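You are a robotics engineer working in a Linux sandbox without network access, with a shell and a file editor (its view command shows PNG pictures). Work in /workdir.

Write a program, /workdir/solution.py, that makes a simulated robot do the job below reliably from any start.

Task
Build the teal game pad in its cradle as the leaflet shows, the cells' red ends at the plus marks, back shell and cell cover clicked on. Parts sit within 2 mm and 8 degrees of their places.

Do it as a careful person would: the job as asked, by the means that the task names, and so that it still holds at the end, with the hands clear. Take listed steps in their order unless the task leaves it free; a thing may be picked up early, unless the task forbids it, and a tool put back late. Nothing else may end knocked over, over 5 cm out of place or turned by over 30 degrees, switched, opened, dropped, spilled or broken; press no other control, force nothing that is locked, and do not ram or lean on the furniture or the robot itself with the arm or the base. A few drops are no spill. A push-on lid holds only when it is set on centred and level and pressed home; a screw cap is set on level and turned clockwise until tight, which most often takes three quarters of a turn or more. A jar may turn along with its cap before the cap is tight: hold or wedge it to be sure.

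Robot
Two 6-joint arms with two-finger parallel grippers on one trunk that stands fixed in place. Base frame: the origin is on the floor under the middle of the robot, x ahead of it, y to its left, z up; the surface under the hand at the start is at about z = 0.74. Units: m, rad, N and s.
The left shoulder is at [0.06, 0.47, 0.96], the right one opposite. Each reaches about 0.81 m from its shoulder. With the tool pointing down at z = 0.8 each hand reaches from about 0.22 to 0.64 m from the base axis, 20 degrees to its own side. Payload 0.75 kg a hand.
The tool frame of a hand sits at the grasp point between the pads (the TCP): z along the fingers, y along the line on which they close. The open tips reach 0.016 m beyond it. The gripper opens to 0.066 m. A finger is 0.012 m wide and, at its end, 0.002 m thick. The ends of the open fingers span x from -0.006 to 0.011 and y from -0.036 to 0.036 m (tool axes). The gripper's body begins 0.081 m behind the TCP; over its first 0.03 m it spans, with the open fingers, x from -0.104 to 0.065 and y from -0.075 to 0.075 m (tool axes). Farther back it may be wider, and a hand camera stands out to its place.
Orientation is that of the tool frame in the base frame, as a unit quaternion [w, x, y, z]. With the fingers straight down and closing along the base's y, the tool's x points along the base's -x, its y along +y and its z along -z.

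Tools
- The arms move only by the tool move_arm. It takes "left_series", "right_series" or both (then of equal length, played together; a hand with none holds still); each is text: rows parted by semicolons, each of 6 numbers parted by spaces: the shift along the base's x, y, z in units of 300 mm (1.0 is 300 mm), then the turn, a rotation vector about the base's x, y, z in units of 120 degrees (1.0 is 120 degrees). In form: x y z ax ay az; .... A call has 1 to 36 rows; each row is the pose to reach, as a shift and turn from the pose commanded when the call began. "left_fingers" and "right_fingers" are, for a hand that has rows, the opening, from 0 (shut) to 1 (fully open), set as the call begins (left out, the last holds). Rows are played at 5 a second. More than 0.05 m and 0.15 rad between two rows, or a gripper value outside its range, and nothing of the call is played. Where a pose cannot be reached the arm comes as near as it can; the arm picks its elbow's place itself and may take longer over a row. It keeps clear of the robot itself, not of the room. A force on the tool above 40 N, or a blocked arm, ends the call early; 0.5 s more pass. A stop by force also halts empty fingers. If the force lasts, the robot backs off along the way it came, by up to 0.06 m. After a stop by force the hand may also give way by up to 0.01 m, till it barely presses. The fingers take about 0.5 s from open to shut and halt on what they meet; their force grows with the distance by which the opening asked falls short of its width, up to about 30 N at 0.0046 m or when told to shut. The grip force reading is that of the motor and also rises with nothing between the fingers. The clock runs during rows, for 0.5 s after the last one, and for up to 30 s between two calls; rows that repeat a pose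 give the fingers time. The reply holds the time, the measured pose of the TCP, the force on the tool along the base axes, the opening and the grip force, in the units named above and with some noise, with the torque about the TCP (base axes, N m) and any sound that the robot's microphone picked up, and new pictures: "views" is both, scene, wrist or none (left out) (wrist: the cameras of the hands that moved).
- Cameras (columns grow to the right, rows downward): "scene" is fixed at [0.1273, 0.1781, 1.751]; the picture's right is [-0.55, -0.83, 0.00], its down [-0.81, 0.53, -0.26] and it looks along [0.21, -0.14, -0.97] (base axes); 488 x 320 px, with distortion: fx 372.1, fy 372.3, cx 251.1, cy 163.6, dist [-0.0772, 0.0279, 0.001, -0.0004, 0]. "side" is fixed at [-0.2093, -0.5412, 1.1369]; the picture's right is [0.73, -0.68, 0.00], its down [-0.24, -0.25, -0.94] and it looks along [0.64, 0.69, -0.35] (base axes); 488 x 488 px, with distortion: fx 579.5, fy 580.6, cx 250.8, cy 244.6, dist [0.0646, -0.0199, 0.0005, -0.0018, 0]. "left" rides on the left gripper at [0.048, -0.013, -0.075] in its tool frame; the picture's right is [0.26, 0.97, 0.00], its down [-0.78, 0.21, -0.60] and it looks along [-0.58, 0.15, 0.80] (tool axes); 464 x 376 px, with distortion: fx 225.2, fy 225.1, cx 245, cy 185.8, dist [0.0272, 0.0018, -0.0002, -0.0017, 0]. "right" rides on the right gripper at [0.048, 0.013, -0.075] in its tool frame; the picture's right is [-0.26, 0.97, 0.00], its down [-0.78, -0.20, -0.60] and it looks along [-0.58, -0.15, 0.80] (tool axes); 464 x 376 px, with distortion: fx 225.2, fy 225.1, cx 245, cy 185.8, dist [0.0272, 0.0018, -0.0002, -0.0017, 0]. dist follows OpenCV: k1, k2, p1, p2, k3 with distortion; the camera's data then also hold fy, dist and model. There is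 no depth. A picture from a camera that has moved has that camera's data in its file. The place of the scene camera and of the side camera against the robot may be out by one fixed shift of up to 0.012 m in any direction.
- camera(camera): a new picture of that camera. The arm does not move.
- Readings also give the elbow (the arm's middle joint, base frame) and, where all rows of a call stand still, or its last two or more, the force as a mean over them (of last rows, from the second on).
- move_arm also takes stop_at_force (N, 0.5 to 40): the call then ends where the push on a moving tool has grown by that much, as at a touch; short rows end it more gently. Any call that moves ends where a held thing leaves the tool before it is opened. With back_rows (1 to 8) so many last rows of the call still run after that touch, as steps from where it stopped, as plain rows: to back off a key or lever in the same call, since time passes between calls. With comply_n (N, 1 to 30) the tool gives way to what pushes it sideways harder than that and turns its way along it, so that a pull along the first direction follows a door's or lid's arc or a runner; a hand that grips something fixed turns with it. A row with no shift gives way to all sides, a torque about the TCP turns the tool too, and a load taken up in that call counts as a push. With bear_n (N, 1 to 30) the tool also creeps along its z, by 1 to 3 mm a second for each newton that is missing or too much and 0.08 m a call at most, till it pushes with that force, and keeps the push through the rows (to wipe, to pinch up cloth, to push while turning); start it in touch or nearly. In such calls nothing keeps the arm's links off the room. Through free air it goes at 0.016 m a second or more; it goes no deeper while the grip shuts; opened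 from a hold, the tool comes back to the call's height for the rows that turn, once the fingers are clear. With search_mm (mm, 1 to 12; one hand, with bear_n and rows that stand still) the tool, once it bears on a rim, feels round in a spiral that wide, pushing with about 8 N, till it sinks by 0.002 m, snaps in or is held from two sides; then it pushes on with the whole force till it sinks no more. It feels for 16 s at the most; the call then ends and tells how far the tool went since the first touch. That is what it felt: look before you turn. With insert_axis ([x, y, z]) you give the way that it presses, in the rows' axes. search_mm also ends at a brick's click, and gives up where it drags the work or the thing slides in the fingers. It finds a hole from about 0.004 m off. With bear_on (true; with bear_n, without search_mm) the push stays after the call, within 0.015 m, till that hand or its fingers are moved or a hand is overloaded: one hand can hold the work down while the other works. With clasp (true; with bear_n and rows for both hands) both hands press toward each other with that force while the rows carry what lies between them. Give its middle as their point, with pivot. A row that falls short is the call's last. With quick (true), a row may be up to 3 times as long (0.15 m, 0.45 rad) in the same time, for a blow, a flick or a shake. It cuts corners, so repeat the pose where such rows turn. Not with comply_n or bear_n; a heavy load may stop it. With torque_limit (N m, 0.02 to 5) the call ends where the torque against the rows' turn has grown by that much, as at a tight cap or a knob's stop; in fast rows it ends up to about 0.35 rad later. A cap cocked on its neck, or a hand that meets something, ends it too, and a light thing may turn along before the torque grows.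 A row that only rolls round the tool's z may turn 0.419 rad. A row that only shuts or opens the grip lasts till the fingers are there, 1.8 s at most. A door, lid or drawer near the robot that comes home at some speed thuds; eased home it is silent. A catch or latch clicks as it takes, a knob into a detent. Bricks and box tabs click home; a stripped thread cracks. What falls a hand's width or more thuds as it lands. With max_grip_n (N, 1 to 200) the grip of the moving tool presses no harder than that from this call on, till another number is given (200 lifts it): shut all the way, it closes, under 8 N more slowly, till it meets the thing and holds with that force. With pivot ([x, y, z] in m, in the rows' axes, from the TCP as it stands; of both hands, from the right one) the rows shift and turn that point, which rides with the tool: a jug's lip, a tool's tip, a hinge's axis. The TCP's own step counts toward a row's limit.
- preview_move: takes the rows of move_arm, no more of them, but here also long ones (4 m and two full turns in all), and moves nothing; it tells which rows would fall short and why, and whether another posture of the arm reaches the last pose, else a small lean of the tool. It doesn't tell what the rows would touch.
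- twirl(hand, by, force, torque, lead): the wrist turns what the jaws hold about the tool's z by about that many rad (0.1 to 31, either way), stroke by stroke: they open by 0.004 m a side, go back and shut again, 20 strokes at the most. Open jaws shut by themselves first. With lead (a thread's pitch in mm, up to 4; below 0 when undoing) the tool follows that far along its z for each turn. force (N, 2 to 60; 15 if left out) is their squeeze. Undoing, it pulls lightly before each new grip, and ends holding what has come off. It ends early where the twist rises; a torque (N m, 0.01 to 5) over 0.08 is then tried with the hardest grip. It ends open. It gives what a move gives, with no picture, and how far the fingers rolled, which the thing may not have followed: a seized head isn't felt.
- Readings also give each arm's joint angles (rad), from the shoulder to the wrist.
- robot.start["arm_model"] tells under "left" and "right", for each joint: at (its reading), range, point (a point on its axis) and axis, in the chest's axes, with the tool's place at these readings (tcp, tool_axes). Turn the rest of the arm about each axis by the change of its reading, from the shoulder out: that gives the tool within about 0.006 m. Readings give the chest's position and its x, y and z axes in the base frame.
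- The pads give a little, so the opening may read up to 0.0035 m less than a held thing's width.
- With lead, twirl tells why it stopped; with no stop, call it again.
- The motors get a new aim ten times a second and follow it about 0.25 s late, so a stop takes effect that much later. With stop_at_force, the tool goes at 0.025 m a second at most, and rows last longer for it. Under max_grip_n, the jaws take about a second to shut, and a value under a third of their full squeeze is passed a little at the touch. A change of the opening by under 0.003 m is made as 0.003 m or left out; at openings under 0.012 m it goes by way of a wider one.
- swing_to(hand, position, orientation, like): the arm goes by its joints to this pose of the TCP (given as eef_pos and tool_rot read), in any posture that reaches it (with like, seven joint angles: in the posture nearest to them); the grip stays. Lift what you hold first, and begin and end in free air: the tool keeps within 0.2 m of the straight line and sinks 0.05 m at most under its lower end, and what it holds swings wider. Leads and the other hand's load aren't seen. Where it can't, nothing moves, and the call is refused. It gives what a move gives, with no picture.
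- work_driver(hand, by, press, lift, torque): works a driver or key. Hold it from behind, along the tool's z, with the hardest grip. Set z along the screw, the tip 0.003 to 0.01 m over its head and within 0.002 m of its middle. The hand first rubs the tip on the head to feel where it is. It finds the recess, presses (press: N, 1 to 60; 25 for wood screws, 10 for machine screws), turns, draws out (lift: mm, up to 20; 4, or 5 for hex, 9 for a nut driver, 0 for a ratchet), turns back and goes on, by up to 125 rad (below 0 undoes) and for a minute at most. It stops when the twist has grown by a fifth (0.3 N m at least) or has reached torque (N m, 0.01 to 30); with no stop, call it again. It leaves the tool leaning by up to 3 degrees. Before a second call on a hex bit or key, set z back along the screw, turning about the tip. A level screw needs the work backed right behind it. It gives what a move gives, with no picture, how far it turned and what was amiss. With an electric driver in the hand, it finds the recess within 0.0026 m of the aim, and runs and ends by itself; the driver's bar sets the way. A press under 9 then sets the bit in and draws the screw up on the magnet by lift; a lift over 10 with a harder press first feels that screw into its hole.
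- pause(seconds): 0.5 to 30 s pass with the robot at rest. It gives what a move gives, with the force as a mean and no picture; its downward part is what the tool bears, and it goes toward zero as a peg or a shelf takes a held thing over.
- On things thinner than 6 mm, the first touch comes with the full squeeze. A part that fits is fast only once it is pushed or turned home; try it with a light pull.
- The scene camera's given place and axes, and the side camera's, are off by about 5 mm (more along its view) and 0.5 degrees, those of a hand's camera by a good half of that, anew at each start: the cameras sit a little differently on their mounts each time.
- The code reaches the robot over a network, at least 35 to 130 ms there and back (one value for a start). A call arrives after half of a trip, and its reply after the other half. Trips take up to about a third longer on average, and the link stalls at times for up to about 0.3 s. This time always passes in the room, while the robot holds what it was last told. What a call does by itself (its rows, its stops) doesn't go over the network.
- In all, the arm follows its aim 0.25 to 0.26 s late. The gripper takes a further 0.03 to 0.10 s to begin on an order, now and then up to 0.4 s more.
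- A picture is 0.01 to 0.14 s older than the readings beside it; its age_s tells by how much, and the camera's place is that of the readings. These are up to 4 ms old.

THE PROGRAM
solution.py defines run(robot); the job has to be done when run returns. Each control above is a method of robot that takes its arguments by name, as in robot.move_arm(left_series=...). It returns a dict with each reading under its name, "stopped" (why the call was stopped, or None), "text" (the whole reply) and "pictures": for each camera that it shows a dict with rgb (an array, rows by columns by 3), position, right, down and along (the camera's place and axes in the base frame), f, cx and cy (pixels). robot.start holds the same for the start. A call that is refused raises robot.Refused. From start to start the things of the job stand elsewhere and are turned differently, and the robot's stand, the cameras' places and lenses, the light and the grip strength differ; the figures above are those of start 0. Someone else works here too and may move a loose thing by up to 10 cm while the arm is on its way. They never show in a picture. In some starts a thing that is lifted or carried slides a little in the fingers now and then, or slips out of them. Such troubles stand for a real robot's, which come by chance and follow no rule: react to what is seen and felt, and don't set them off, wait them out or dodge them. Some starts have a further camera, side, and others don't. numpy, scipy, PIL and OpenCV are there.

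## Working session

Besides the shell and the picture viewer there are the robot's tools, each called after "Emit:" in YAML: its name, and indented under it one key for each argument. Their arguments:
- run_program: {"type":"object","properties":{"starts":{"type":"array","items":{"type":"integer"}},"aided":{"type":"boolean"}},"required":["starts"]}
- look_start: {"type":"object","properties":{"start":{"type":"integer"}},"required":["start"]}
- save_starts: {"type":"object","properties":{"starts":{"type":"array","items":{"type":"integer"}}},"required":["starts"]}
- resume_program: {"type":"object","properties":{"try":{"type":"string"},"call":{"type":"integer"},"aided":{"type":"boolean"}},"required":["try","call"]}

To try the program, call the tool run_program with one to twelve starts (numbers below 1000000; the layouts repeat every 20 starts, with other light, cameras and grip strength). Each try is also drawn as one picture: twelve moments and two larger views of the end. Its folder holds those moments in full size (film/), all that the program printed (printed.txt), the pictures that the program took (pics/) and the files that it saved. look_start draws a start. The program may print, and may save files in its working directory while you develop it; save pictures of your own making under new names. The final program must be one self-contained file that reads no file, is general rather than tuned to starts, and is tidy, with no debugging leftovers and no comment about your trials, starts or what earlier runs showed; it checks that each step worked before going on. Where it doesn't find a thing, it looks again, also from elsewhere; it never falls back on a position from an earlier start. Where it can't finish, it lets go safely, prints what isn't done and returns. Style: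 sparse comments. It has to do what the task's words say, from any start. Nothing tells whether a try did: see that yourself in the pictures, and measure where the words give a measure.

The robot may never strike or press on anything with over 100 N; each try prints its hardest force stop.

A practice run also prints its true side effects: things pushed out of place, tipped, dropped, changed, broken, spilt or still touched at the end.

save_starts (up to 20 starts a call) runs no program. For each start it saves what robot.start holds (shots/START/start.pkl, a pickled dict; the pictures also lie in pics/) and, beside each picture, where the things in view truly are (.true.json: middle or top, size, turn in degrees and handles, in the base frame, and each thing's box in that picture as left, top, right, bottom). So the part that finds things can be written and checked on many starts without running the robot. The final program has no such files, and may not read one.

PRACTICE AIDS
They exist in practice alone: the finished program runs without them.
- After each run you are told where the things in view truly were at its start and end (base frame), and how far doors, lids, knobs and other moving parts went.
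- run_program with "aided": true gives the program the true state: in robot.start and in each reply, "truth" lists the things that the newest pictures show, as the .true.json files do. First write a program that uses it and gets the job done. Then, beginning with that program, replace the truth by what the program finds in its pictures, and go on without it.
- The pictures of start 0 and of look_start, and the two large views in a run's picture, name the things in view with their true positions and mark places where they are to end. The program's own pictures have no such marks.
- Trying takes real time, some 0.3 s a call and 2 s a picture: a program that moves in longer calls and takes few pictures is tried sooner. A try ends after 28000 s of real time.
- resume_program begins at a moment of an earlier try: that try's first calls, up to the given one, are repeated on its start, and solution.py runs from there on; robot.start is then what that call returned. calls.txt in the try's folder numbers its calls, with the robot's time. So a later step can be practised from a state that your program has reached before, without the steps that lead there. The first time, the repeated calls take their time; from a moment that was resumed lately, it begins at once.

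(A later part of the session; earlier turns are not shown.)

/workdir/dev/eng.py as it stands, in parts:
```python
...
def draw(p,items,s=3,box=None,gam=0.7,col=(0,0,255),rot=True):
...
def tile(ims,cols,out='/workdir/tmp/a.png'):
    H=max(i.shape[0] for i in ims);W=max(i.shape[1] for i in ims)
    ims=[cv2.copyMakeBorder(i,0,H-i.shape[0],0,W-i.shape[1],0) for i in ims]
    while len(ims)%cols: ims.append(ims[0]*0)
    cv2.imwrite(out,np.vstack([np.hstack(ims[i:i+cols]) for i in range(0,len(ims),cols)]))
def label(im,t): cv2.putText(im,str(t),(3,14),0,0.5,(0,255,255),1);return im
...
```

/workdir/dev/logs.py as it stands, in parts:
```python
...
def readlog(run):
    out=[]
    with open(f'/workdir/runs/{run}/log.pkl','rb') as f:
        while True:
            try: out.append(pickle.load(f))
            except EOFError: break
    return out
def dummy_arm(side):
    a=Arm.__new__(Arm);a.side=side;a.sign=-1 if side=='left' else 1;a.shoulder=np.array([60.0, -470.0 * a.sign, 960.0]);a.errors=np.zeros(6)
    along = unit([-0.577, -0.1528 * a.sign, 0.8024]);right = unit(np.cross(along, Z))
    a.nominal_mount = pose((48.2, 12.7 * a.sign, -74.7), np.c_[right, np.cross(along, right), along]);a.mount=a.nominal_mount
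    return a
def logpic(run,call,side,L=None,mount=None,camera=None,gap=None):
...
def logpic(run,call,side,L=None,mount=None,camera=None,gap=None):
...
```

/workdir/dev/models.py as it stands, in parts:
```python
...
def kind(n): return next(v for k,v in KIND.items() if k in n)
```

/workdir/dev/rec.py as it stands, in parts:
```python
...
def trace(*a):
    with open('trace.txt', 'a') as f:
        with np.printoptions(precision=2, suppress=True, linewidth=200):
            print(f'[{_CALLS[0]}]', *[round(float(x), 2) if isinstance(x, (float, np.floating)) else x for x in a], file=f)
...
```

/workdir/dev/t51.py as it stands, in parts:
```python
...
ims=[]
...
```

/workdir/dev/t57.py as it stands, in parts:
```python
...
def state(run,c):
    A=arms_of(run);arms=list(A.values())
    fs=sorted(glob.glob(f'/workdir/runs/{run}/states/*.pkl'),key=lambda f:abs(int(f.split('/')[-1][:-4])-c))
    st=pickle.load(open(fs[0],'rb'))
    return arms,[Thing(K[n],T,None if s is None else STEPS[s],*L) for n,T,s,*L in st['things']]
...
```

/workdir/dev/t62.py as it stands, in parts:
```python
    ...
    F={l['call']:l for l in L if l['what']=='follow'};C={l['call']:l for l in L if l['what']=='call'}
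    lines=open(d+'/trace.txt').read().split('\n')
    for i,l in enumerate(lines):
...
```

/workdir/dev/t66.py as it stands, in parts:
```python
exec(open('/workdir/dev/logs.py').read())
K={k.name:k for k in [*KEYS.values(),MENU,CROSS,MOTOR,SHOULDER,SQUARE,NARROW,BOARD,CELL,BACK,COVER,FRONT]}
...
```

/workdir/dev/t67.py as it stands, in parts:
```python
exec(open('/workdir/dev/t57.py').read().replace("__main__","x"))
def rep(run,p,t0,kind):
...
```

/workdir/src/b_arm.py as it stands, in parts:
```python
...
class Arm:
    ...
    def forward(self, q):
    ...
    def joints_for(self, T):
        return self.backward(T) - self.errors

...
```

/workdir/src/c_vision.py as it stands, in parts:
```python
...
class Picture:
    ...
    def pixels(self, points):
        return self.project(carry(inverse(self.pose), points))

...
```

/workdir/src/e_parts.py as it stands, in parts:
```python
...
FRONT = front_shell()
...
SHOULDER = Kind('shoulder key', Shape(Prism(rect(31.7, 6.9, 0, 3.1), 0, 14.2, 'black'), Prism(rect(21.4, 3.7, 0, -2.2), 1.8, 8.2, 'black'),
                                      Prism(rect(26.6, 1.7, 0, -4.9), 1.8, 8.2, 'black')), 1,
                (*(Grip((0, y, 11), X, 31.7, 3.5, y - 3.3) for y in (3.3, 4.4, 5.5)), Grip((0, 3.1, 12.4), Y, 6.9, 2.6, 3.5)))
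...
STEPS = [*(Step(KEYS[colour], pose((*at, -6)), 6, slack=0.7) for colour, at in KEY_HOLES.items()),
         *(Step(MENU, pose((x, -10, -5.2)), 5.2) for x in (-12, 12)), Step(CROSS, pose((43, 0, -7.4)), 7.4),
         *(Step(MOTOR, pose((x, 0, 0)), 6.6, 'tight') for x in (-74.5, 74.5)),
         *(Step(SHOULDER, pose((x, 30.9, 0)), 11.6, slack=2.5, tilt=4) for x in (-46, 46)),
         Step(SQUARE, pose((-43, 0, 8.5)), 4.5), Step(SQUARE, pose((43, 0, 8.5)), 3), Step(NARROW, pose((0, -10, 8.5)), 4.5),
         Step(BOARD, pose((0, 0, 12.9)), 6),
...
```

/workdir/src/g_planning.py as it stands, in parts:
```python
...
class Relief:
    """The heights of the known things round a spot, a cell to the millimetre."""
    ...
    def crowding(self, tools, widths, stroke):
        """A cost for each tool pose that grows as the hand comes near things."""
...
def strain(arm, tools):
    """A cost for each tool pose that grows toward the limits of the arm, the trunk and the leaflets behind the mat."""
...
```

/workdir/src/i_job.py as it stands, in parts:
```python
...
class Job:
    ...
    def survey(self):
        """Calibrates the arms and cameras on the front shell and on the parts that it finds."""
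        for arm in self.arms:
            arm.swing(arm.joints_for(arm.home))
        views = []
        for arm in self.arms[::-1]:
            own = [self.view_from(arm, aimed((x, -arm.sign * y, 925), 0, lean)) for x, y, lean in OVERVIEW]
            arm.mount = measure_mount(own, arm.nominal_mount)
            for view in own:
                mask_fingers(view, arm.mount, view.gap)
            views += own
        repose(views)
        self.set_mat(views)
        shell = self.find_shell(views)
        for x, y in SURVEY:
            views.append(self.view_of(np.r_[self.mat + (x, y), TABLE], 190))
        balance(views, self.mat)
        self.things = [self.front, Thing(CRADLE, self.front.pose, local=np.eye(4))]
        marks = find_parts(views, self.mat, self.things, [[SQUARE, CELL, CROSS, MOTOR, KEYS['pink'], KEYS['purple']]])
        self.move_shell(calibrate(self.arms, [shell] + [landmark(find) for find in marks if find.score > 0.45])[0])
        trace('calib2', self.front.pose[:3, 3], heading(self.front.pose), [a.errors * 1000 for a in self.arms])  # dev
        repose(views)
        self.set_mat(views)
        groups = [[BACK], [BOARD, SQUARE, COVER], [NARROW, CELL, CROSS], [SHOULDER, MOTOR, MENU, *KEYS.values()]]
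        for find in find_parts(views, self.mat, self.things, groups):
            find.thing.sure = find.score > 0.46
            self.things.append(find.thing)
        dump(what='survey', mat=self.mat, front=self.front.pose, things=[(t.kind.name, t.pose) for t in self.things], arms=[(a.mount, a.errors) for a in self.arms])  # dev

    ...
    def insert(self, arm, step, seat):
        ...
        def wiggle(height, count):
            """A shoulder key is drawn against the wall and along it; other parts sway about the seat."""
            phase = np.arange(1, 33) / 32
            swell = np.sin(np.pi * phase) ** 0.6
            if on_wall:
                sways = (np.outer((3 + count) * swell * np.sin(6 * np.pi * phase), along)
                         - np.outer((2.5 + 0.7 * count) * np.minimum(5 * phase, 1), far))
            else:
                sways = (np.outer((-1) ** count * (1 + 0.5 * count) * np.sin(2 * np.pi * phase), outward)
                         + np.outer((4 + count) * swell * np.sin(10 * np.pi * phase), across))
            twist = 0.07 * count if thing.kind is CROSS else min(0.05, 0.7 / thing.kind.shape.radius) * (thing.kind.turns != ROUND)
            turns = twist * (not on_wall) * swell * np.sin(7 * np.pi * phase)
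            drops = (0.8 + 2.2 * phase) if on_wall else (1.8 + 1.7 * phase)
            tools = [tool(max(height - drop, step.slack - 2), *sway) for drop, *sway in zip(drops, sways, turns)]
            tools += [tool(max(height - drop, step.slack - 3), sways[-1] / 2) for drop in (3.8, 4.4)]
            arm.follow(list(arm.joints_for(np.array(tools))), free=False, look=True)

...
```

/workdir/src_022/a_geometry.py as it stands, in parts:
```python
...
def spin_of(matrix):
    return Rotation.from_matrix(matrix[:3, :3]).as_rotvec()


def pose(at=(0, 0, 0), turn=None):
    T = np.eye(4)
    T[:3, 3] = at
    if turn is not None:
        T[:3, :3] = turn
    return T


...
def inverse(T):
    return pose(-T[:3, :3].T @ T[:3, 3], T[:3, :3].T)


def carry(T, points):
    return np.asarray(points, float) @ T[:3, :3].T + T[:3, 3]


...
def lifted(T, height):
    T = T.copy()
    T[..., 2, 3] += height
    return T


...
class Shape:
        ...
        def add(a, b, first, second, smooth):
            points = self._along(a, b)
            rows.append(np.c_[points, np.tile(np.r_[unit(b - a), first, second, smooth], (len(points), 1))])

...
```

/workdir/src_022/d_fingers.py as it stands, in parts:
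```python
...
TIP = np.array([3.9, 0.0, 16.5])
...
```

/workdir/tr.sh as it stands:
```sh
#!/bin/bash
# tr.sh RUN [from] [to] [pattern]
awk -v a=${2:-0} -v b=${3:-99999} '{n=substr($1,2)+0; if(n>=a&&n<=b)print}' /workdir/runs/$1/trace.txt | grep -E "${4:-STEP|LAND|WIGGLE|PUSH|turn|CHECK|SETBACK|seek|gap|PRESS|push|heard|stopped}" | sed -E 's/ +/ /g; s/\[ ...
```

View /workdir/tmp/a.png

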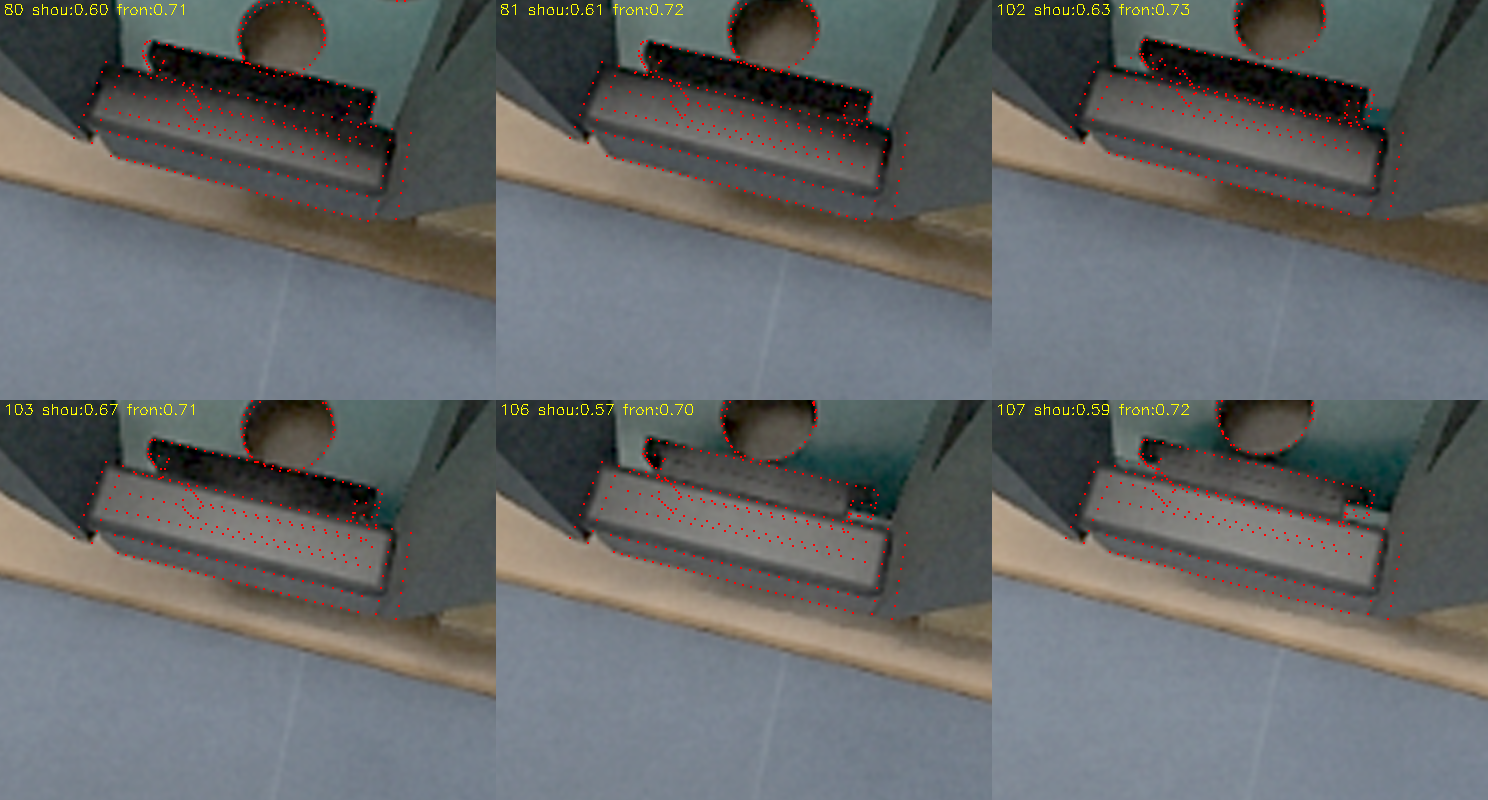

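```bash
cd /workdir && cat > dev/t68.py <<'EOF'
exec(open('/workdir/dev/logs.py').read())
import re
rows=[]
for d in sorted(glob.glob('/workdir/runs/02[0-9]*')):
    run=d.split('/')[-1]
    calls=[(int(m[1]),m[2]) for l in open(d+'/trace.txt') if (m:=re.match(r'\[(\d+)\] +(LAND|WIGGLE) shoulder',l))]
    if not calls: continue
    L=readlog(run)
    for c,w in calls:
        S=[l for l in L if l['what']=='sight' and l['call']==c]
        k=[l for l in S if l['kind']=='shoulder key'];f=[l for l in S if l['kind']=='front shell']
        if not k or not f: continue
        k,f=k[0],max(f,key=lambda l:l['support'])
        loc=inverse(f['pose'])@k['pose']
        F=[l for l in L if l['what']=='follow' and l['call']==c][-1]
        a=dummy_arm(F['side']);lag=(a.forward(F['q'])-a.forward(F['path'][-1]))[:3,3]
        tilt=np.degrees(spin_of(loc))
        rows.append((run,c,w,loc[0,3]-46*np.sign(loc[0,3]),loc[1,3]-30.9,loc[2,3],tilt[1],tilt[0],tilt[2],lag[2],F['force'][2],k['support']))
for r in sorted(rows,key=lambda r:r[4]):
    low=r[5]-abs(np.sin(np.radians(r[6])))*12
    if low>6.5: print(r[0][2:].replace('_start','/'),r[1],r[2][0],'along %.1f far %.1f low %.1f | tilt %.0f %.0f yaw %.1f lag %.1f F %.0f s %.2f'%(r[3],r[4],low,*r[6:]))
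EOF
python dev/t68.py
```

```text
3/508 81 W along 0.8 far -3.1 low 8.8 | tilt 4 1 yaw -0.2 lag 3.2 F 4 s 0.58
3/508 73 W along -5.5 far -2.1 low 7.0 | tilt 5 0 yaw 0.7 lag 3.0 F 1 s 0.56
0/42 449 W along 1.1 far -2.1 low 10.6 | tilt 0 -0 yaw 0.2 lag 3.8 F 1 s 0.83
3/510 102 W along 0.6 far -1.6 low 10.2 | tilt -4 -0 yaw 0.0 lag 4.5 F 5 s 0.61
2/48 377 L along 1.1 far -1.6 low 8.2 | tilt -0 -0 yaw 0.1 lag 0.2 F 4 s 0.55
1/302 113 L along 0.2 far -1.3 low 9.5 | tilt -0 -1 yaw -0.1 lag 2.1 F 3 s 0.48
3/510 117 W along -0.0 far -1.0 low 7.2 | tilt -4 0 yaw 0.1 lag 1.0 F 2 s 0.63
1/304 127 L along -0.0 far -0.9 low 8.2 | tilt -0 -1 yaw -0.0 lag 0.4 F 1 s 0.57
1/45 386 W along 1.6 far -0.9 low 15.1 | tilt -0 -0 yaw 0.5 lag 4.8 F 1 s 0.76
3/513 105 W along 2.2 far -0.8 low 8.7 | tilt -4 0 yaw -0.5 lag 4.3 F 3 s 0.57
0/307 154 L along -0.8 far -0.7 low 9.3 | tilt 0 -0 yaw 0.2 lag 1.2 F 5 s 0.70
2/48 378 L along 0.8 far -0.7 low 7.7 | tilt -0 0 yaw 0.1 lag 3.7 F 10 s 0.50
2/48 385 L along 1.5 far -0.7 low 7.9 | tilt -0 -0 yaw 0.1 lag 0.0 F 5 s 0.50
1/44 332 L along 0.2 far -0.7 low 9.6 | tilt 0 -0 yaw 0.0 lag 1.7 F 2 s 0.59
1/44 388 L along 3.1 far -0.7 low 8.6 | tilt -0 -1 yaw 0.0 lag 0.5 F -0 s 0.52
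2/53 418 L along -0.4 far -0.7 low 6.5 | tilt -0 -1 yaw -0.4 lag -1.6 F -2 s 0.50
1/44 390 W along 1.3 far -0.7 low 8.3 | tilt -0 -1 yaw -0.1 lag 4.7 F -2 s 0.57
0/409 78 L along -0.3 far -0.6 low 8.0 | tilt 0 0 yaw 0.0 lag -0.0 F 7 s 0.55
2/50 404 L along -0.1 far -0.5 low 8.6 | tilt 0 0 yaw -0.1 lag 0.4 F 6 s 0.68
0/105 216 L along -0.5 far -0.5 low 7.9 | tilt 0 -0 yaw 0.1 lag 0.0 F 2 s 0.74
1/45 455 W along 0.2 far -0.4 low 15.5 | tilt -0 0 yaw 0.0 lag 3.6 F 2 s 0.68
3/508 82 W along -2.9 far -0.4 low 8.5 | tilt 4 0 yaw -0.2 lag 4.2 F 2 s 0.58
2/48 393 L along 0.2 far -0.4 low 7.9 | tilt -0 -0 yaw -0.1 lag 0.0 F 7 s 0.49
2/47 476 L along 1.1 far -0.4 low 6.7 | tilt -0 0 yaw -0.0 lag 2.1 F 7 s 0.67
2/50 397 L along -0.2 far -0.3 low 9.5 | tilt -0 0 yaw -0.1 lag 1.2 F -2 s 0.64
1/44 333 W along 1.8 far -0.3 low 8.1 | tilt -0 -0 yaw 0.1 lag 2.5 F -1 s 0.57
3/513 103 W along 1.7 far -0.3 low 8.6 | tilt -4 -0 yaw -0.1 lag 2.9 F 3 s 0.67
1/45 462 W along 1.8 far -0.3 low 15.7 | tilt -0 0 yaw 0.2 lag 3.9 F 3 s 0.75
2/47 475 L along 1.8 far -0.3 low 8.5 | tilt -0 0 yaw -0.1 lag 0.7 F 1 s 0.68
0/409 115 L along 0.6 far -0.3 low 10.1 | tilt -0 0 yaw 0.1 lag 2.1 F 2 s 0.67
1/302 142 L along 0.8 far -0.3 low 7.5 | tilt 0 0 yaw -0.3 lag -0.2 F 7 s 0.52
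1/44 353 L along -1.0 far -0.2 low 8.7 | tilt 0 -0 yaw -0.1 lag 1.0 F 2 s 0.51
3/507 128 W along 0.5 far -0.1 low 6.6 | tilt 4 0 yaw -0.2 lag 1.3 F 2 s 0.44
0/409 72 L along -0.1 far -0.1 low 8.0 | tilt -0 -0 yaw 0.2 lag 0.1 F 2 s 0.52
0/409 60 L along 0.1 far -0.1 low 9.0 | tilt 0 0 yaw 0.2 lag 0.9 F 1 s 0.52
3/513 104 W along 1.8 far -0.1 low 8.6 | tilt -4 0 yaw -0.4 lag 4.2 F 4 s 0.59
1/44 365 L along 0.5 far -0.1 low 6.8 | tilt -0 0 yaw 0.2 lag 0.1 F 2 s 0.67
1/45 460 L along 1.7 far -0.1 low 15.6 | tilt -0 0 yaw 0.6 lag 7.2 F 8 s 0.69
0/409 66 L along -0.5 far -0.1 low 8.7 | tilt 0 0 yaw 0.4 lag 0.9 F 1 s 0.54
2/48 386 L along 0.6 far -0.0 low 8.3 | tilt -0 -0 yaw 0.3 lag 3.9 F 12 s 0.49
1/302 134 L along -0.2 far -0.0 low 8.2 | tilt -0 0 yaw -0.1 lag 0.3 F 1 s 0.52
0/307 148 W along 0.4 far 0.0 low 9.7 | tilt -0 0 yaw -0.1 lag 3.5 F -2 s 0.68
2/47 389 L along 0.1 far 0.1 low 8.2 | tilt 0 -0 yaw -0.1 lag 0.2 F -1 s 0.53
1/45 447 W along 0.9 far 0.1 low 16.1 | tilt -0 -0 yaw 0.6 lag 4.9 F -0 s 0.64
0/105 241 L along 0.5 far 0.1 low 8.9 | tilt -0 0 yaw -0.2 lag 1.0 F 4 s 0.49
0/409 84 L along 1.1 far 0.1 low 8.6 | tilt -0 0 yaw -0.1 lag 0.6 F 2 s 0.53
0/307 167 L along 0.6 far 0.1 low 8.6 | tilt -0 0 yaw 0.3 lag 0.8 F 9 s 0.71
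1/44 363 L along -1.3 far 0.1 low 12.0 | tilt 0 0 yaw 0.0 lag 3.9 F 6 s 0.59
2/47 428 L along 0.4 far 0.2 low 7.8 | tilt -0 1 yaw -0.1 lag -0.2 F 9 s 0.50
1/45 337 W along 0.5 far 0.3 low 6.6 | tilt -0 0 yaw 0.1 lag 0.4 F -3 s 0.56
1/44 354 L along -1.8 far 0.3 low 7.8 | tilt 0 0 yaw -0.1 lag 3.1 F 7 s 0.51
1/43 244 W along 0.3 far 0.3 low 6.9 | tilt -0 0 yaw 0.3 lag 0.2 F -2 s 0.67
0/307 173 L along -0.1 far 0.3 low 8.5 | tilt 0 0 yaw 0.1 lag 0.6 F 2 s 0.71
1/45 380 W along 1.6 far 0.3 low 17.8 | tilt -1 0 yaw -0.3 lag 3.7 F 6 s 0.71
1/44 364 W along 0.3 far 0.4 low 10.7 | tilt -0 1 yaw -0.0 lag 2.5 F -0 s 0.66
0/42 455 L along 0.3 far 0.4 low 8.7 | tilt -0 -0 yaw 0.2 lag 0.7 F 1 s 0.78
2/53 419 L along -0.3 far 0.4 low 6.6 | tilt 0 1 yaw 0.1 lag 5.0 F 9 s 0.69
1/45 401 W along 2.6 far 0.5 low 14.5 | tilt -0 0 yaw -0.2 lag 3.9 F 3 s 0.78
2/48 369 L along 0.6 far 0.5 low 8.0 | tilt -0 0 yaw 0.3 lag 0.3 F 9 s 0.49
2/47 436 L along -1.2 far 0.6 low 7.9 | tilt 0 1 yaw 0.1 lag -0.1 F 6 s 0.50
1/45 336 L along -0.0 far 0.6 low 10.6 | tilt 0 1 yaw -0.2 lag 2.7 F 9 s 0.60
1/45 461 W along 1.4 far 0.6 low 16.0 | tilt -0 0 yaw 0.2 lag 4.5 F 1 s 0.66
0/307 161 L along 0.7 far 0.6 low 8.9 | tilt -0 0 yaw 0.1 lag 1.1 F 10 s 0.71
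1/44 391 W along 1.9 far 0.6 low 8.2 | tilt 0 0 yaw 0.3 lag 3.9 F 1 s 0.53
1/302 135 L along -0.9 far 0.7 low 8.3 | tilt 0 0 yaw -0.1 lag 3.9 F 6 s 0.52
2/47 429 L along 1.3 far 0.7 low 7.8 | tilt -0 -1 yaw -0.2 lag 4.3 F 2 s 0.55
1/45 387 W along 1.4 far 0.7 low 14.8 | tilt -0 0 yaw 0.2 lag 3.8 F 5 s 0.73
0/307 141 W along -0.9 far 0.7 low 9.1 | tilt -0 0 yaw -0.6 lag 3.0 F -2 s 0.70
2/50 398 W along 0.9 far 0.8 low 8.7 | tilt -0 1 yaw 0.4 lag 4.0 F 1 s 0.62
1/45 394 W along 1.3 far 0.8 low 15.5 | tilt -0 1 yaw -0.4 lag 3.5 F 4 s 0.66
1/45 379 W along 0.9 far 0.8 low 19.0 | tilt -0 -0 yaw 0.3 lag 5.1 F 2 s 0.62
1/45 448 W along 1.3 far 0.9 low 15.6 | tilt -0 0 yaw 0.0 lag 3.8 F 2 s 0.67
1/45 327 L along 0.3 far 0.9 low 8.4 | tilt -0 0 yaw 0.2 lag 0.4 F 2 s 0.57
3/508 89 L along 0.2 far 0.9 low 7.8 | tilt 4 0 yaw 0.2 lag -0.7 F -2 s 0.57
0/307 155 W along 1.3 far 1.0 low 9.4 | tilt -0 0 yaw -0.1 lag 3.1 F -1 s 0.70
2/47 390 L along 0.9 far 1.0 low 8.2 | tilt -0 1 yaw -0.1 lag 4.1 F 3 s 0.48
3/508 80 L along -0.9 far 1.0 low 9.7 | tilt 4 1 yaw 0.1 lag 1.5 F 2 s 0.57
0/105 235 L along -0.2 far 1.0 low 9.1 | tilt 0 0 yaw -0.3 lag 1.0 F 7 s 0.58
1/44 389 L along 0.5 far 1.0 low 8.2 | tilt 0 0 yaw 0.1 lag 3.4 F 7 s 0.56
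1/43 243 L along -1.9 far 1.1 low 10.5 | tilt 1 0 yaw -0.4 lag 2.5 F 9 s 0.71
3/510 116 L along -0.4 far 1.1 low 10.1 | tilt -4 0 yaw -0.0 lag 1.8 F 2 s 0.60
1/43 262 L along 0.6 far 1.1 low 9.0 | tilt -0 0 yaw 0.2 lag 0.9 F 1 s 0.55
0/42 448 L along -0.2 far 1.1 low 9.7 | tilt 0 -0 yaw -0.2 lag 2.0 F 1 s 0.77
1/44 396 L along 0.2 far 1.1 low 8.2 | tilt 0 0 yaw -0.0 lag 0.2 F 5 s 0.55
2/48 370 L along -0.2 far 1.1 low 8.0 | tilt 0 1 yaw -0.0 lag 3.9 F 6 s 0.47
3/513 81 L along 0.6 far 1.1 low 10.8 | tilt -4 0 yaw -0.1 lag 2.5 F 9 s 0.61
1/45 400 W along 3.7 far 1.2 low 14.8 | tilt -0 0 yaw -0.2 lag 4.7 F -0 s 0.78
1/302 114 W along -0.5 far 1.2 low 6.8 | tilt -0 -0 yaw 0.2 lag 1.9 F -1 s 0.53
1/45 392 L along 0.8 far 1.2 low 14.9 | tilt -0 1 yaw 0.1 lag 6.5 F 9 s 0.79
3/508 72 L along 0.9 far 1.2 low 8.1 | tilt 4 0 yaw 0.0 lag -0.2 F 6 s 0.54
1/313 151 L along 0.7 far 1.2 low 10.7 | tilt -0 0 yaw -0.1 lag 2.6 F 6 s 0.68
1/45 427 W along -0.5 far 1.2 low 20.3 | tilt -0 3 yaw 0.9 lag 5.4 F -0 s 0.58
1/302 136 W along -1.8 far 1.3 low 7.9 | tilt 0 0 yaw 0.1 lag 4.0 F 4 s 0.57
1/45 454 W along 0.8 far 1.3 low 15.9 | tilt -0 0 yaw 0.3 lag 4.7 F 1 s 0.68
1/45 320 L along 1.2 far 1.3 low 11.5 | tilt -0 1 yaw -0.5 lag 4.4 F 12 s 0.57
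3/510 101 L along 0.6 far 1.4 low 10.1 | tilt -4 -0 yaw -0.3 lag 1.7 F 4 s 0.61
2/48 414 L along -2.6 far 1.4 low 10.4 | tilt 1 0 yaw -0.2 lag 2.6 F 1 s 0.46
2/48 379 W along -1.5 far 1.4 low 7.9 | tilt 1 0 yaw 0.6 lag 5.2 F 1 s 0.46
3/510 109 L along 0.3 far 1.5 low 10.2 | tilt -4 -0 yaw -0.1 lag 2.1 F 1 s 0.59
2/48 387 W along -0.6 far 1.5 low 7.9 | tilt 0 0 yaw -0.1 lag 4.8 F 3 s 0.45
1/45 321 W along 1.5 far 1.5 low 11.7 | tilt -0 -1 yaw 0.3 lag 4.2 F -1 s 0.54
1/45 420 W along 0.9 far 1.5 low 12.9 | tilt -0 1 yaw 0.2 lag 4.7 F -1 s 0.63
0/307 147 L along 0.7 far 1.5 low 9.5 | tilt 0 0 yaw -0.1 lag 1.5 F 1 s 0.69
1/44 397 L along -0.2 far 1.6 low 7.0 | tilt 0 1 yaw 0.1 lag 3.0 F 9 s 0.53
1/45 446 L along 1.0 far 1.6 low 15.5 | tilt -1 0 yaw 0.5 lag 7.2 F 7 s 0.70
1/45 385 L along 0.9 far 1.7 low 14.2 | tilt -0 0 yaw -0.5 lag 6.7 F 7 s 0.70
3/507 127 L along -2.0 far 1.7 low 9.7 | tilt 4 0 yaw 0.0 lag 1.5 F 1 s 0.45
3/507 74 L along 1.2 far 1.8 low 9.2 | tilt -4 -0 yaw -0.1 lag 1.2 F 1 s 0.59
2/50 399 W along 2.8 far 1.8 low 8.4 | tilt -0 1 yaw -0.3 lag 5.2 F 5 s 0.66
2/48 371 W along -1.0 far 1.8 low 7.9 | tilt 0 0 yaw -0.1 lag 5.1 F 3 s 0.49
1/45 421 W along -0.6 far 1.9 low 12.3 | tilt -0 1 yaw 0.4 lag 3.7 F 5 s 0.62
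1/44 334 L along 0.8 far 1.9 low 7.9 | tilt -0 1 yaw 0.3 lag 3.8 F -2 s 0.63
3/513 95 L along 0.4 far 1.9 low 10.8 | tilt -4 0 yaw 0.1 lag 2.5 F 6 s 0.65
1/45 453 L along 1.5 far 1.9 low 15.5 | tilt -0 1 yaw -0.2 lag 7.4 F 9 s 0.67
3/510 60 L along -0.2 far 1.9 low 9.7 | tilt -4 0 yaw 0.1 lag 1.4 F 2 s 0.66
3/513 88 L along 0.6 far 2.0 low 10.6 | tilt -4 0 yaw 0.1 lag 2.4 F 7 s 0.62
2/47 430 W along 2.9 far 2.0 low 7.9 | tilt -1 1 yaw 0.5 lag 5.2 F 0 s 0.49
2/48 415 W along 1.7 far 2.1 low 9.5 | tilt 0 1 yaw -0.4 lag 4.2 F 5 s 0.47
1/45 428 W along -0.8 far 2.1 low 19.5 | tilt -0 -1 yaw 0.4 lag 3.6 F 6 s 0.65
3/513 102 L along 1.0 far 2.2 low 10.0 | tilt -4 -1 yaw -0.2 lag 1.8 F 9 s 0.63
1/45 393 W along 0.7 far 2.3 low 16.5 | tilt -0 0 yaw 0.6 lag 5.6 F 1 s 0.68
3/510 94 L along 1.1 far 2.4 low 10.4 | tilt -4 -0 yaw 0.1 lag 2.2 F 4 s 0.60
3/507 120 L along -0.1 far 2.4 low 10.8 | tilt 4 0 yaw 0.1 lag 2.7 F 7 s 0.46
2/48 380 W along 0.6 far 2.4 low 7.8 | tilt -0 0 yaw 0.5 lag 4.8 F 6 s 0.45
0/307 140 L along 0.5 far 2.6 low 10.0 | tilt 0 1 yaw 0.3 lag 1.9 F 1 s 0.66
2/48 372 W along -0.2 far 2.7 low 7.8 | tilt 0 0 yaw -0.3 lag 5.1 F 7 s 0.45
1/313 152 W along 2.3 far 2.7 low 10.0 | tilt -0 0 yaw 0.1 lag 3.6 F -2 s 0.42
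2/47 431 W along 2.2 far 2.7 low 7.6 | tilt -1 1 yaw 0.3 lag 4.8 F 8 s 0.45
2/47 437 L along -0.2 far 2.8 low 7.6 | tilt -0 -0 yaw 0.2 lag 4.0 F 5 s 0.46
2/48 388 W along -0.1 far 3.2 low 7.6 | tilt 0 0 yaw -0.2 lag 4.9 F 7 s 0.42
1/45 419 L along 2.4 far 3.3 low 12.9 | tilt -1 1 yaw -0.3 lag 5.4 F 10 s 0.61
1/45 378 L along 2.1 far 3.3 low 18.7 | tilt -1 1 yaw -0.3 lag 11.1 F 13 s 0.63
1/45 322 W along -0.8 far 3.4 low 11.4 | tilt -0 1 yaw 0.5 lag 4.1 F 10 s 0.65
1/302 137 W along -3.0 far 3.8 low 8.2 | tilt 0 0 yaw 0.3 lag 4.2 F 4 s 0.57
1/45 399 L along 1.2 far 3.9 low 14.8 | tilt -1 1 yaw -1.0 lag 7.8 F 11 s 0.70
1/45 426 L along -0.6 far 7.2 low 18.3 | tilt -0 0 yaw -0.8 lag 10.6 F 13 s 0.43
```

```bash
cd /workdir && cat > dev/t69.py <<'EOF'
exec(open('/workdir/dev/logs.py').read())
c=[]
for d in sorted(glob.glob('/workdir/runs/02[0-9]*')):
    run=d.split('/')[-1]
    L=readlog(run)
    for l in L:
        if l['what']=='sight' and l['kind']=='shoulder key' and l['support']>.45 and l['pose'][2,3]<745:
            eye=carry(inverse(l['pose']),l['camera'][:3,3]);d_=np.linalg.norm(eye)
            c.append((-eye[1]/d_/d_*100,run,l['call'],l,eye))
c.sort(key=lambda t:-t[0]);ims=[];used=set()
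for w,run,call,l,eye in c:
    if run in used: continue
    used.add(run);L=readlog(run)
    p=logpic(run,call,l['side'],L,l['mount'],l['camera']);m=p.pixels(carry(l['pose'],SHOULDER.shape.middle))
    box=np.r_[m-(45,32),m+(45,32)]
    ims.append(label(draw(p,[],6,box,.45),f'{run} {call} {eye.round()}'))
    ims.append(label(draw(p,[(SHOULDER.shape,inverse(p.pose)@l['pose'])],6,box,.45),f'{l["support"]:.2f}'))
    if len(ims)>=8: break
tile(ims,2)
EOF
python dev/t69.py
```

```text
(no output)
```

View /workdir/tmp/a.png

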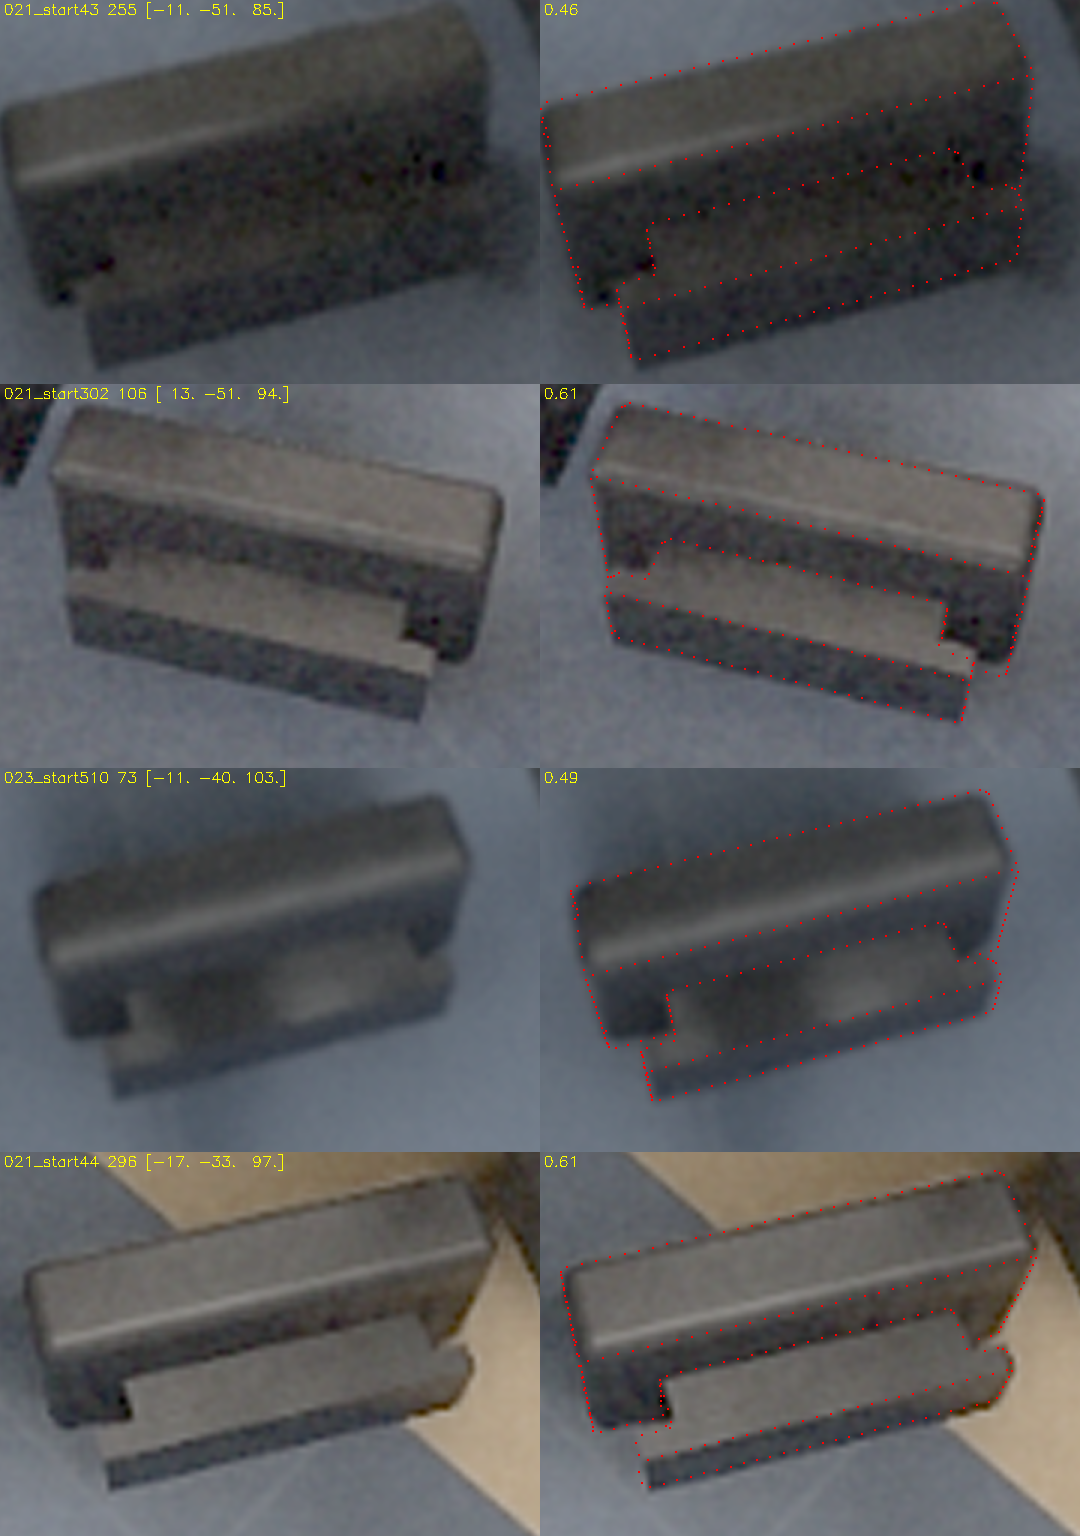

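```bash
cd /workdir && cat > dev/t70.py <<'EOF'
exec(open('/workdir/dev/logs.py').read())
c=[]
for d in sorted(glob.glob('/workdir/runs/02[1-3]*')):
    run=d.split('/')[-1]
    L=readlog(run)
    first=min([l['call'] for l in L if l['what']=='sight' and l['kind']=='shoulder key']+[9999])
    for l in L:
        if l['what']=='sight' and l['kind']=='front shell' and l['support']>.55 and l['call']<first:
          for x in (-46,46):
            eye=carry(inverse(l['pose']),l['camera'][:3,3])-(x,28.7,8);d_=np.linalg.norm(eye)
            P=carry(inverse(l['camera'])@l['pose'],np.array([x,28.7,8.]))
            if abs(P[0]/P[2])<.8 and -.65<P[1]/P[2]<-.1: c.append((np.hypot(eye[1],.5*eye[0])/d_/d_*100,run,l['call'],l,eye,x))
c.sort(key=lambda t:-t[0]);ims=[];used=set()
for w,run,call,l,eye,x in c:
    if run in used: continue
    used.add(run);L=readlog(run)
    p=logpic(run,call,l['side'],L,l['mount'],l['camera']);m=p.pixels(carry(l['pose'],np.array([x,28.7,6.])))
    box=np.r_[m-(50,30),m+(50,30)]
    ims.append(label(draw(p,[],6,box,.7),f'{run} {call} {eye.round()}'))
    ims.append(label(draw(p,[(FRONT.shape,inverse(p.pose)@l['pose'])],6,box,.7),f'{l["support"]:.2f}'))
    if len(ims)>=8: break
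tile(ims,2)
EOF
python dev/t70.py
```

```text
(no output)
```

View /workdir/tmp/a.png

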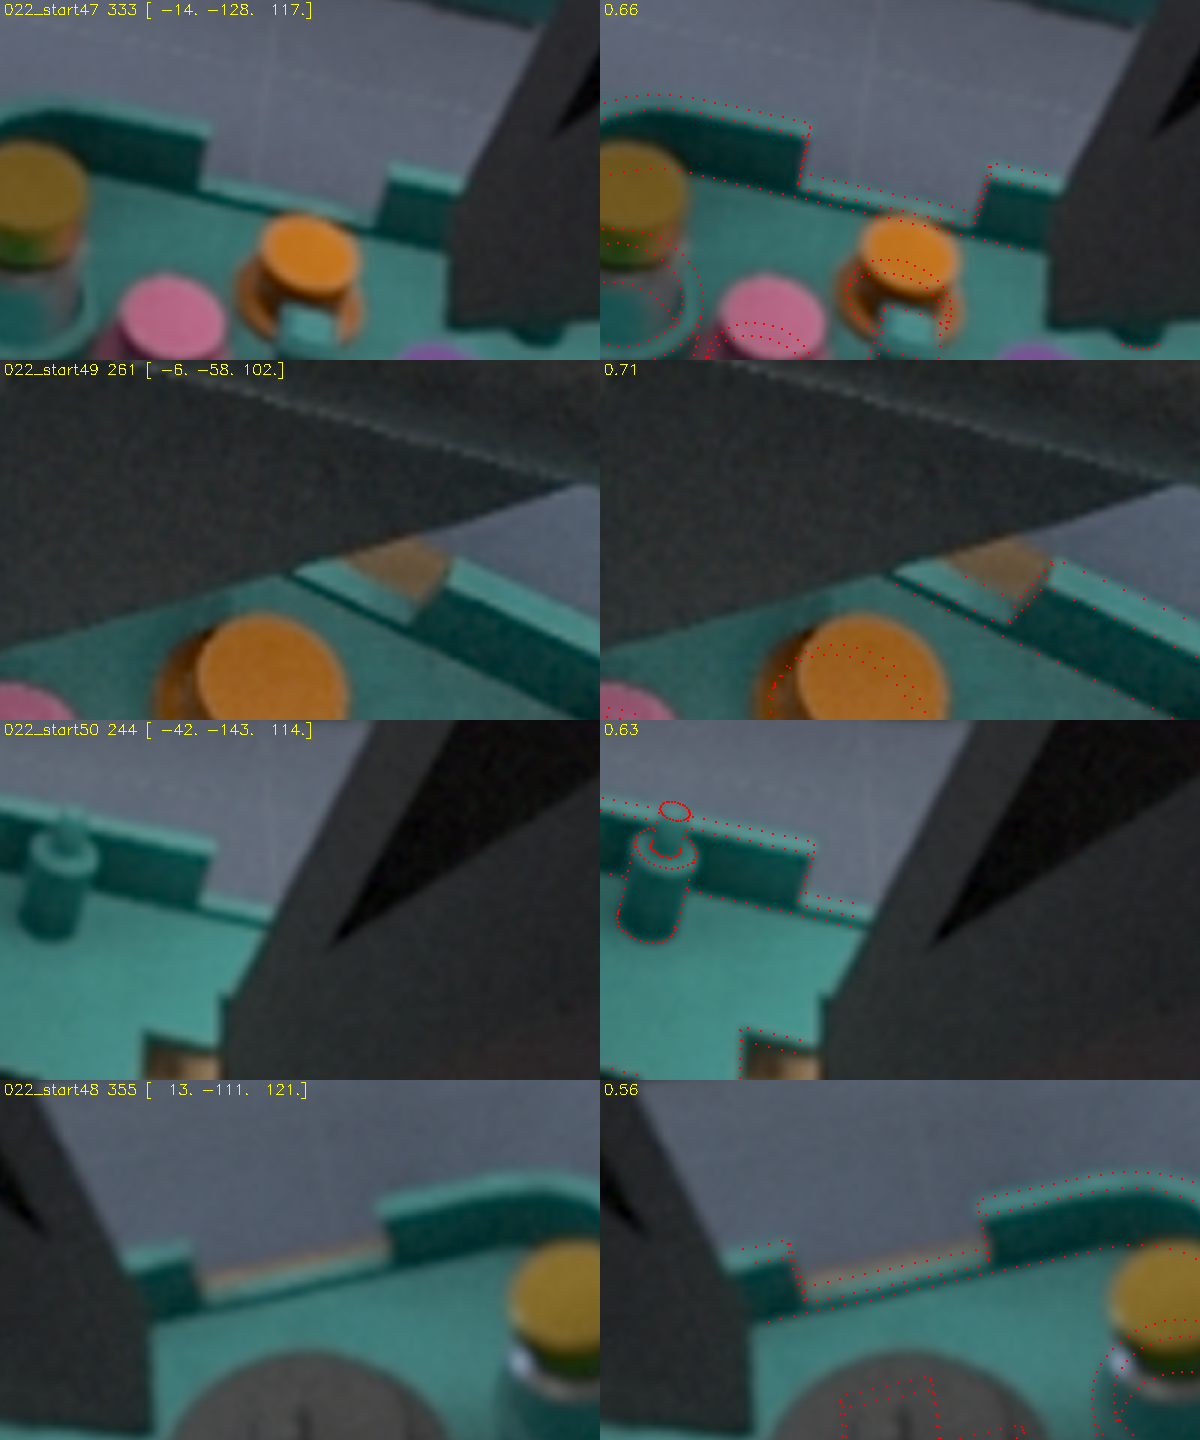

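```bash
cd /workdir && cat > dev/t71.py <<'EOF'
exec(open('/workdir/dev/t67.py').read().replace("__main__","x"))
arms,things=state('023_start513',125);step=STEPS[10];kind=SHOULDER
print([a.errors.round(3) for a in arms],things[0].pose[:3,3])
goals=step.goals(things[0].pose);G,W,C=kind.grasps
R=Relief([t for t in things if t.local is not None],goals[0,:3,3])
for a in arms:
  rows=[]
  for g in goals:
    tools=g@G;lean=np.degrees(np.arccos(-tools[:,2,2]));q=a.joints_for(tools);q2=a.joints_for(lifted(tools,65))
    s1,s2=strain(a,tools),strain(a,lifted(tools,65));cr=R.crowding(tools,W,3.5)
    for k in np.flatnonzero((lean<62)&(q[:,1]<1.3)&(q[:,2]>.25)):
        rows.append((round(lean[k]),W[k],carry(G[k],TIP).round(1).tolist(),'cam',round(tools[k][0,0],1),q[k,1:3].round(2).tolist(),round(q[k,4],2),q2[k,2].round(2),round(s1[k],1),round(s2[k],1),round(cr[k],1),round(C[k],1)))
  seen=set()
  for r in sorted(rows,key=lambda r:r[-1]+r[-2]):
    if (r[0],r[1],r[4]) not in seen: seen.add((r[0],r[1],r[4]));print(a.side,*r)
EOF
python dev/t71.py; python dev/show.py 023_start507 "[97,99,100,103,105,108]" "s=4,half=(62,50),cols=3,gam=.55,on=True,only='shoulder'"; W=170 ./tr.sh 023_start507 91 101 "ERR|LAND|WIGGLE|held|base"
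```

```text
[92] held 0.57 135 [0.15 -0.39 0.02 0.09 -1.44 -0.27]
[93] held 0.44 133 [0. -0.26 -0.02 -0.05 -0.27 0.02]
[93] base 0.61 509 [1.35 -0.67 -0.07 0.5 -0.19 0.45]
[93] ERR shoulder key [1.51 -2.05 30.53 -1.11 0.84 -0.61] [4.24 -4.38 1.4]
[94] held 0.57 145 [-1.34 0. 2.71 -0.03 3.56 0.03]
[94] base 0.65 370 [-0. -0.31 0. -0.03 0.02 0.01]
[94] ERR shoulder key [-1.61 1.92 19.49 0.31 -3.66 -0.43] [-1.24 2.62 1.6]
[95] held 0.51 142 [0.1 -0.07 0.05 0.09 0.27 -0.19]
[95] base 0.64 378 [0.09 0.27 0.07 -0.01 0. 0.05]
[95] ERR shoulder key [0.47 1.44 16.56 0.31 -0.57 -0.16] [8.35 -9.15 0.5]
[96] held 0.46 145 [0.02 0.03 0. 0.03 0.03 -0.08]
[96] base 0.64 369 [0.25 -0.06 0.15 0.01 0. 0.07]
[96] ERR shoulder key [0.43 1.23 12.95 -0.06 0.03 -0.11] [8.34 -9.44 0.]
[97] held 0.45 141 [-0.01 -0.05 -0.02 0.04 0.14 -0.08]
[97] base 0.62 372 [0.02 0.2 -0.04 -0.08 -0.04 0.11]
[97] LAND shoulder key [0.09 -0.03 6.18 0.06 0.15 0.25] [5.43 -4.4 0.9]
[98] held 0.42 141 [0. 0.15 0.01 -0.01 0.22 0.03]
[98] base 0.63 360 [0.11 -0.12 0.13 0. 0.06 -0.06]
[98] LAND shoulder key [-0.15 0.7 6.2 0.03 -0.39 0.29] [5.75 -5.72 6.1]
[99] held 0.42 141 [0.03 -0.13 -0.01 -0.06 0.08 0.07]
[99] base 0.62 398 [0.14 -0.67 -0.23 -0. -0.02 -0.06]
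[99] WIGGLE shoulder key [-1.43 -1.77 4.55 0.16 -0.21 0.26] [7.68 -8.74 3.5]
[100] held 0.44 139 [0.02 -0.03 -0.01 -0.04 0.07 0.03]
[100] base 0.55 387 [-0.49 0.23 0.81 -0.03 0.13 -0.43]
[100] LAND shoulder key [-1.71 -0.51 3.9 0.2 -0.44 0.52] [7.06 -9.83 3.8]Traceback (most recent call last):
  File "/workdir/dev/t71.py", line 1, in <module>
    exec(open('/workdir/dev/t67.py').read().replace("__main__","x"))
    ~~~~^^^^^^^^^^^^^^^^^^^^^^^^^^^^^^^^^^^^^^^^^^^^^^^^^^^^^^^^^^^^
  File "<string>", line 1, in <module>
  File "<string>", line 14, in <module>
  File "/workdir/src/g_planning.py", line 129, in plan_transfer
    last, puts = cheapest(*costs(goals, Relief(others, goals[0, :3, 3]), RELEASE_STROKE))
                                                       ~~~~~^^^^^^^^^^
IndexError: too many indices for array: array is 2-dimensional, but 3 were indexed
```

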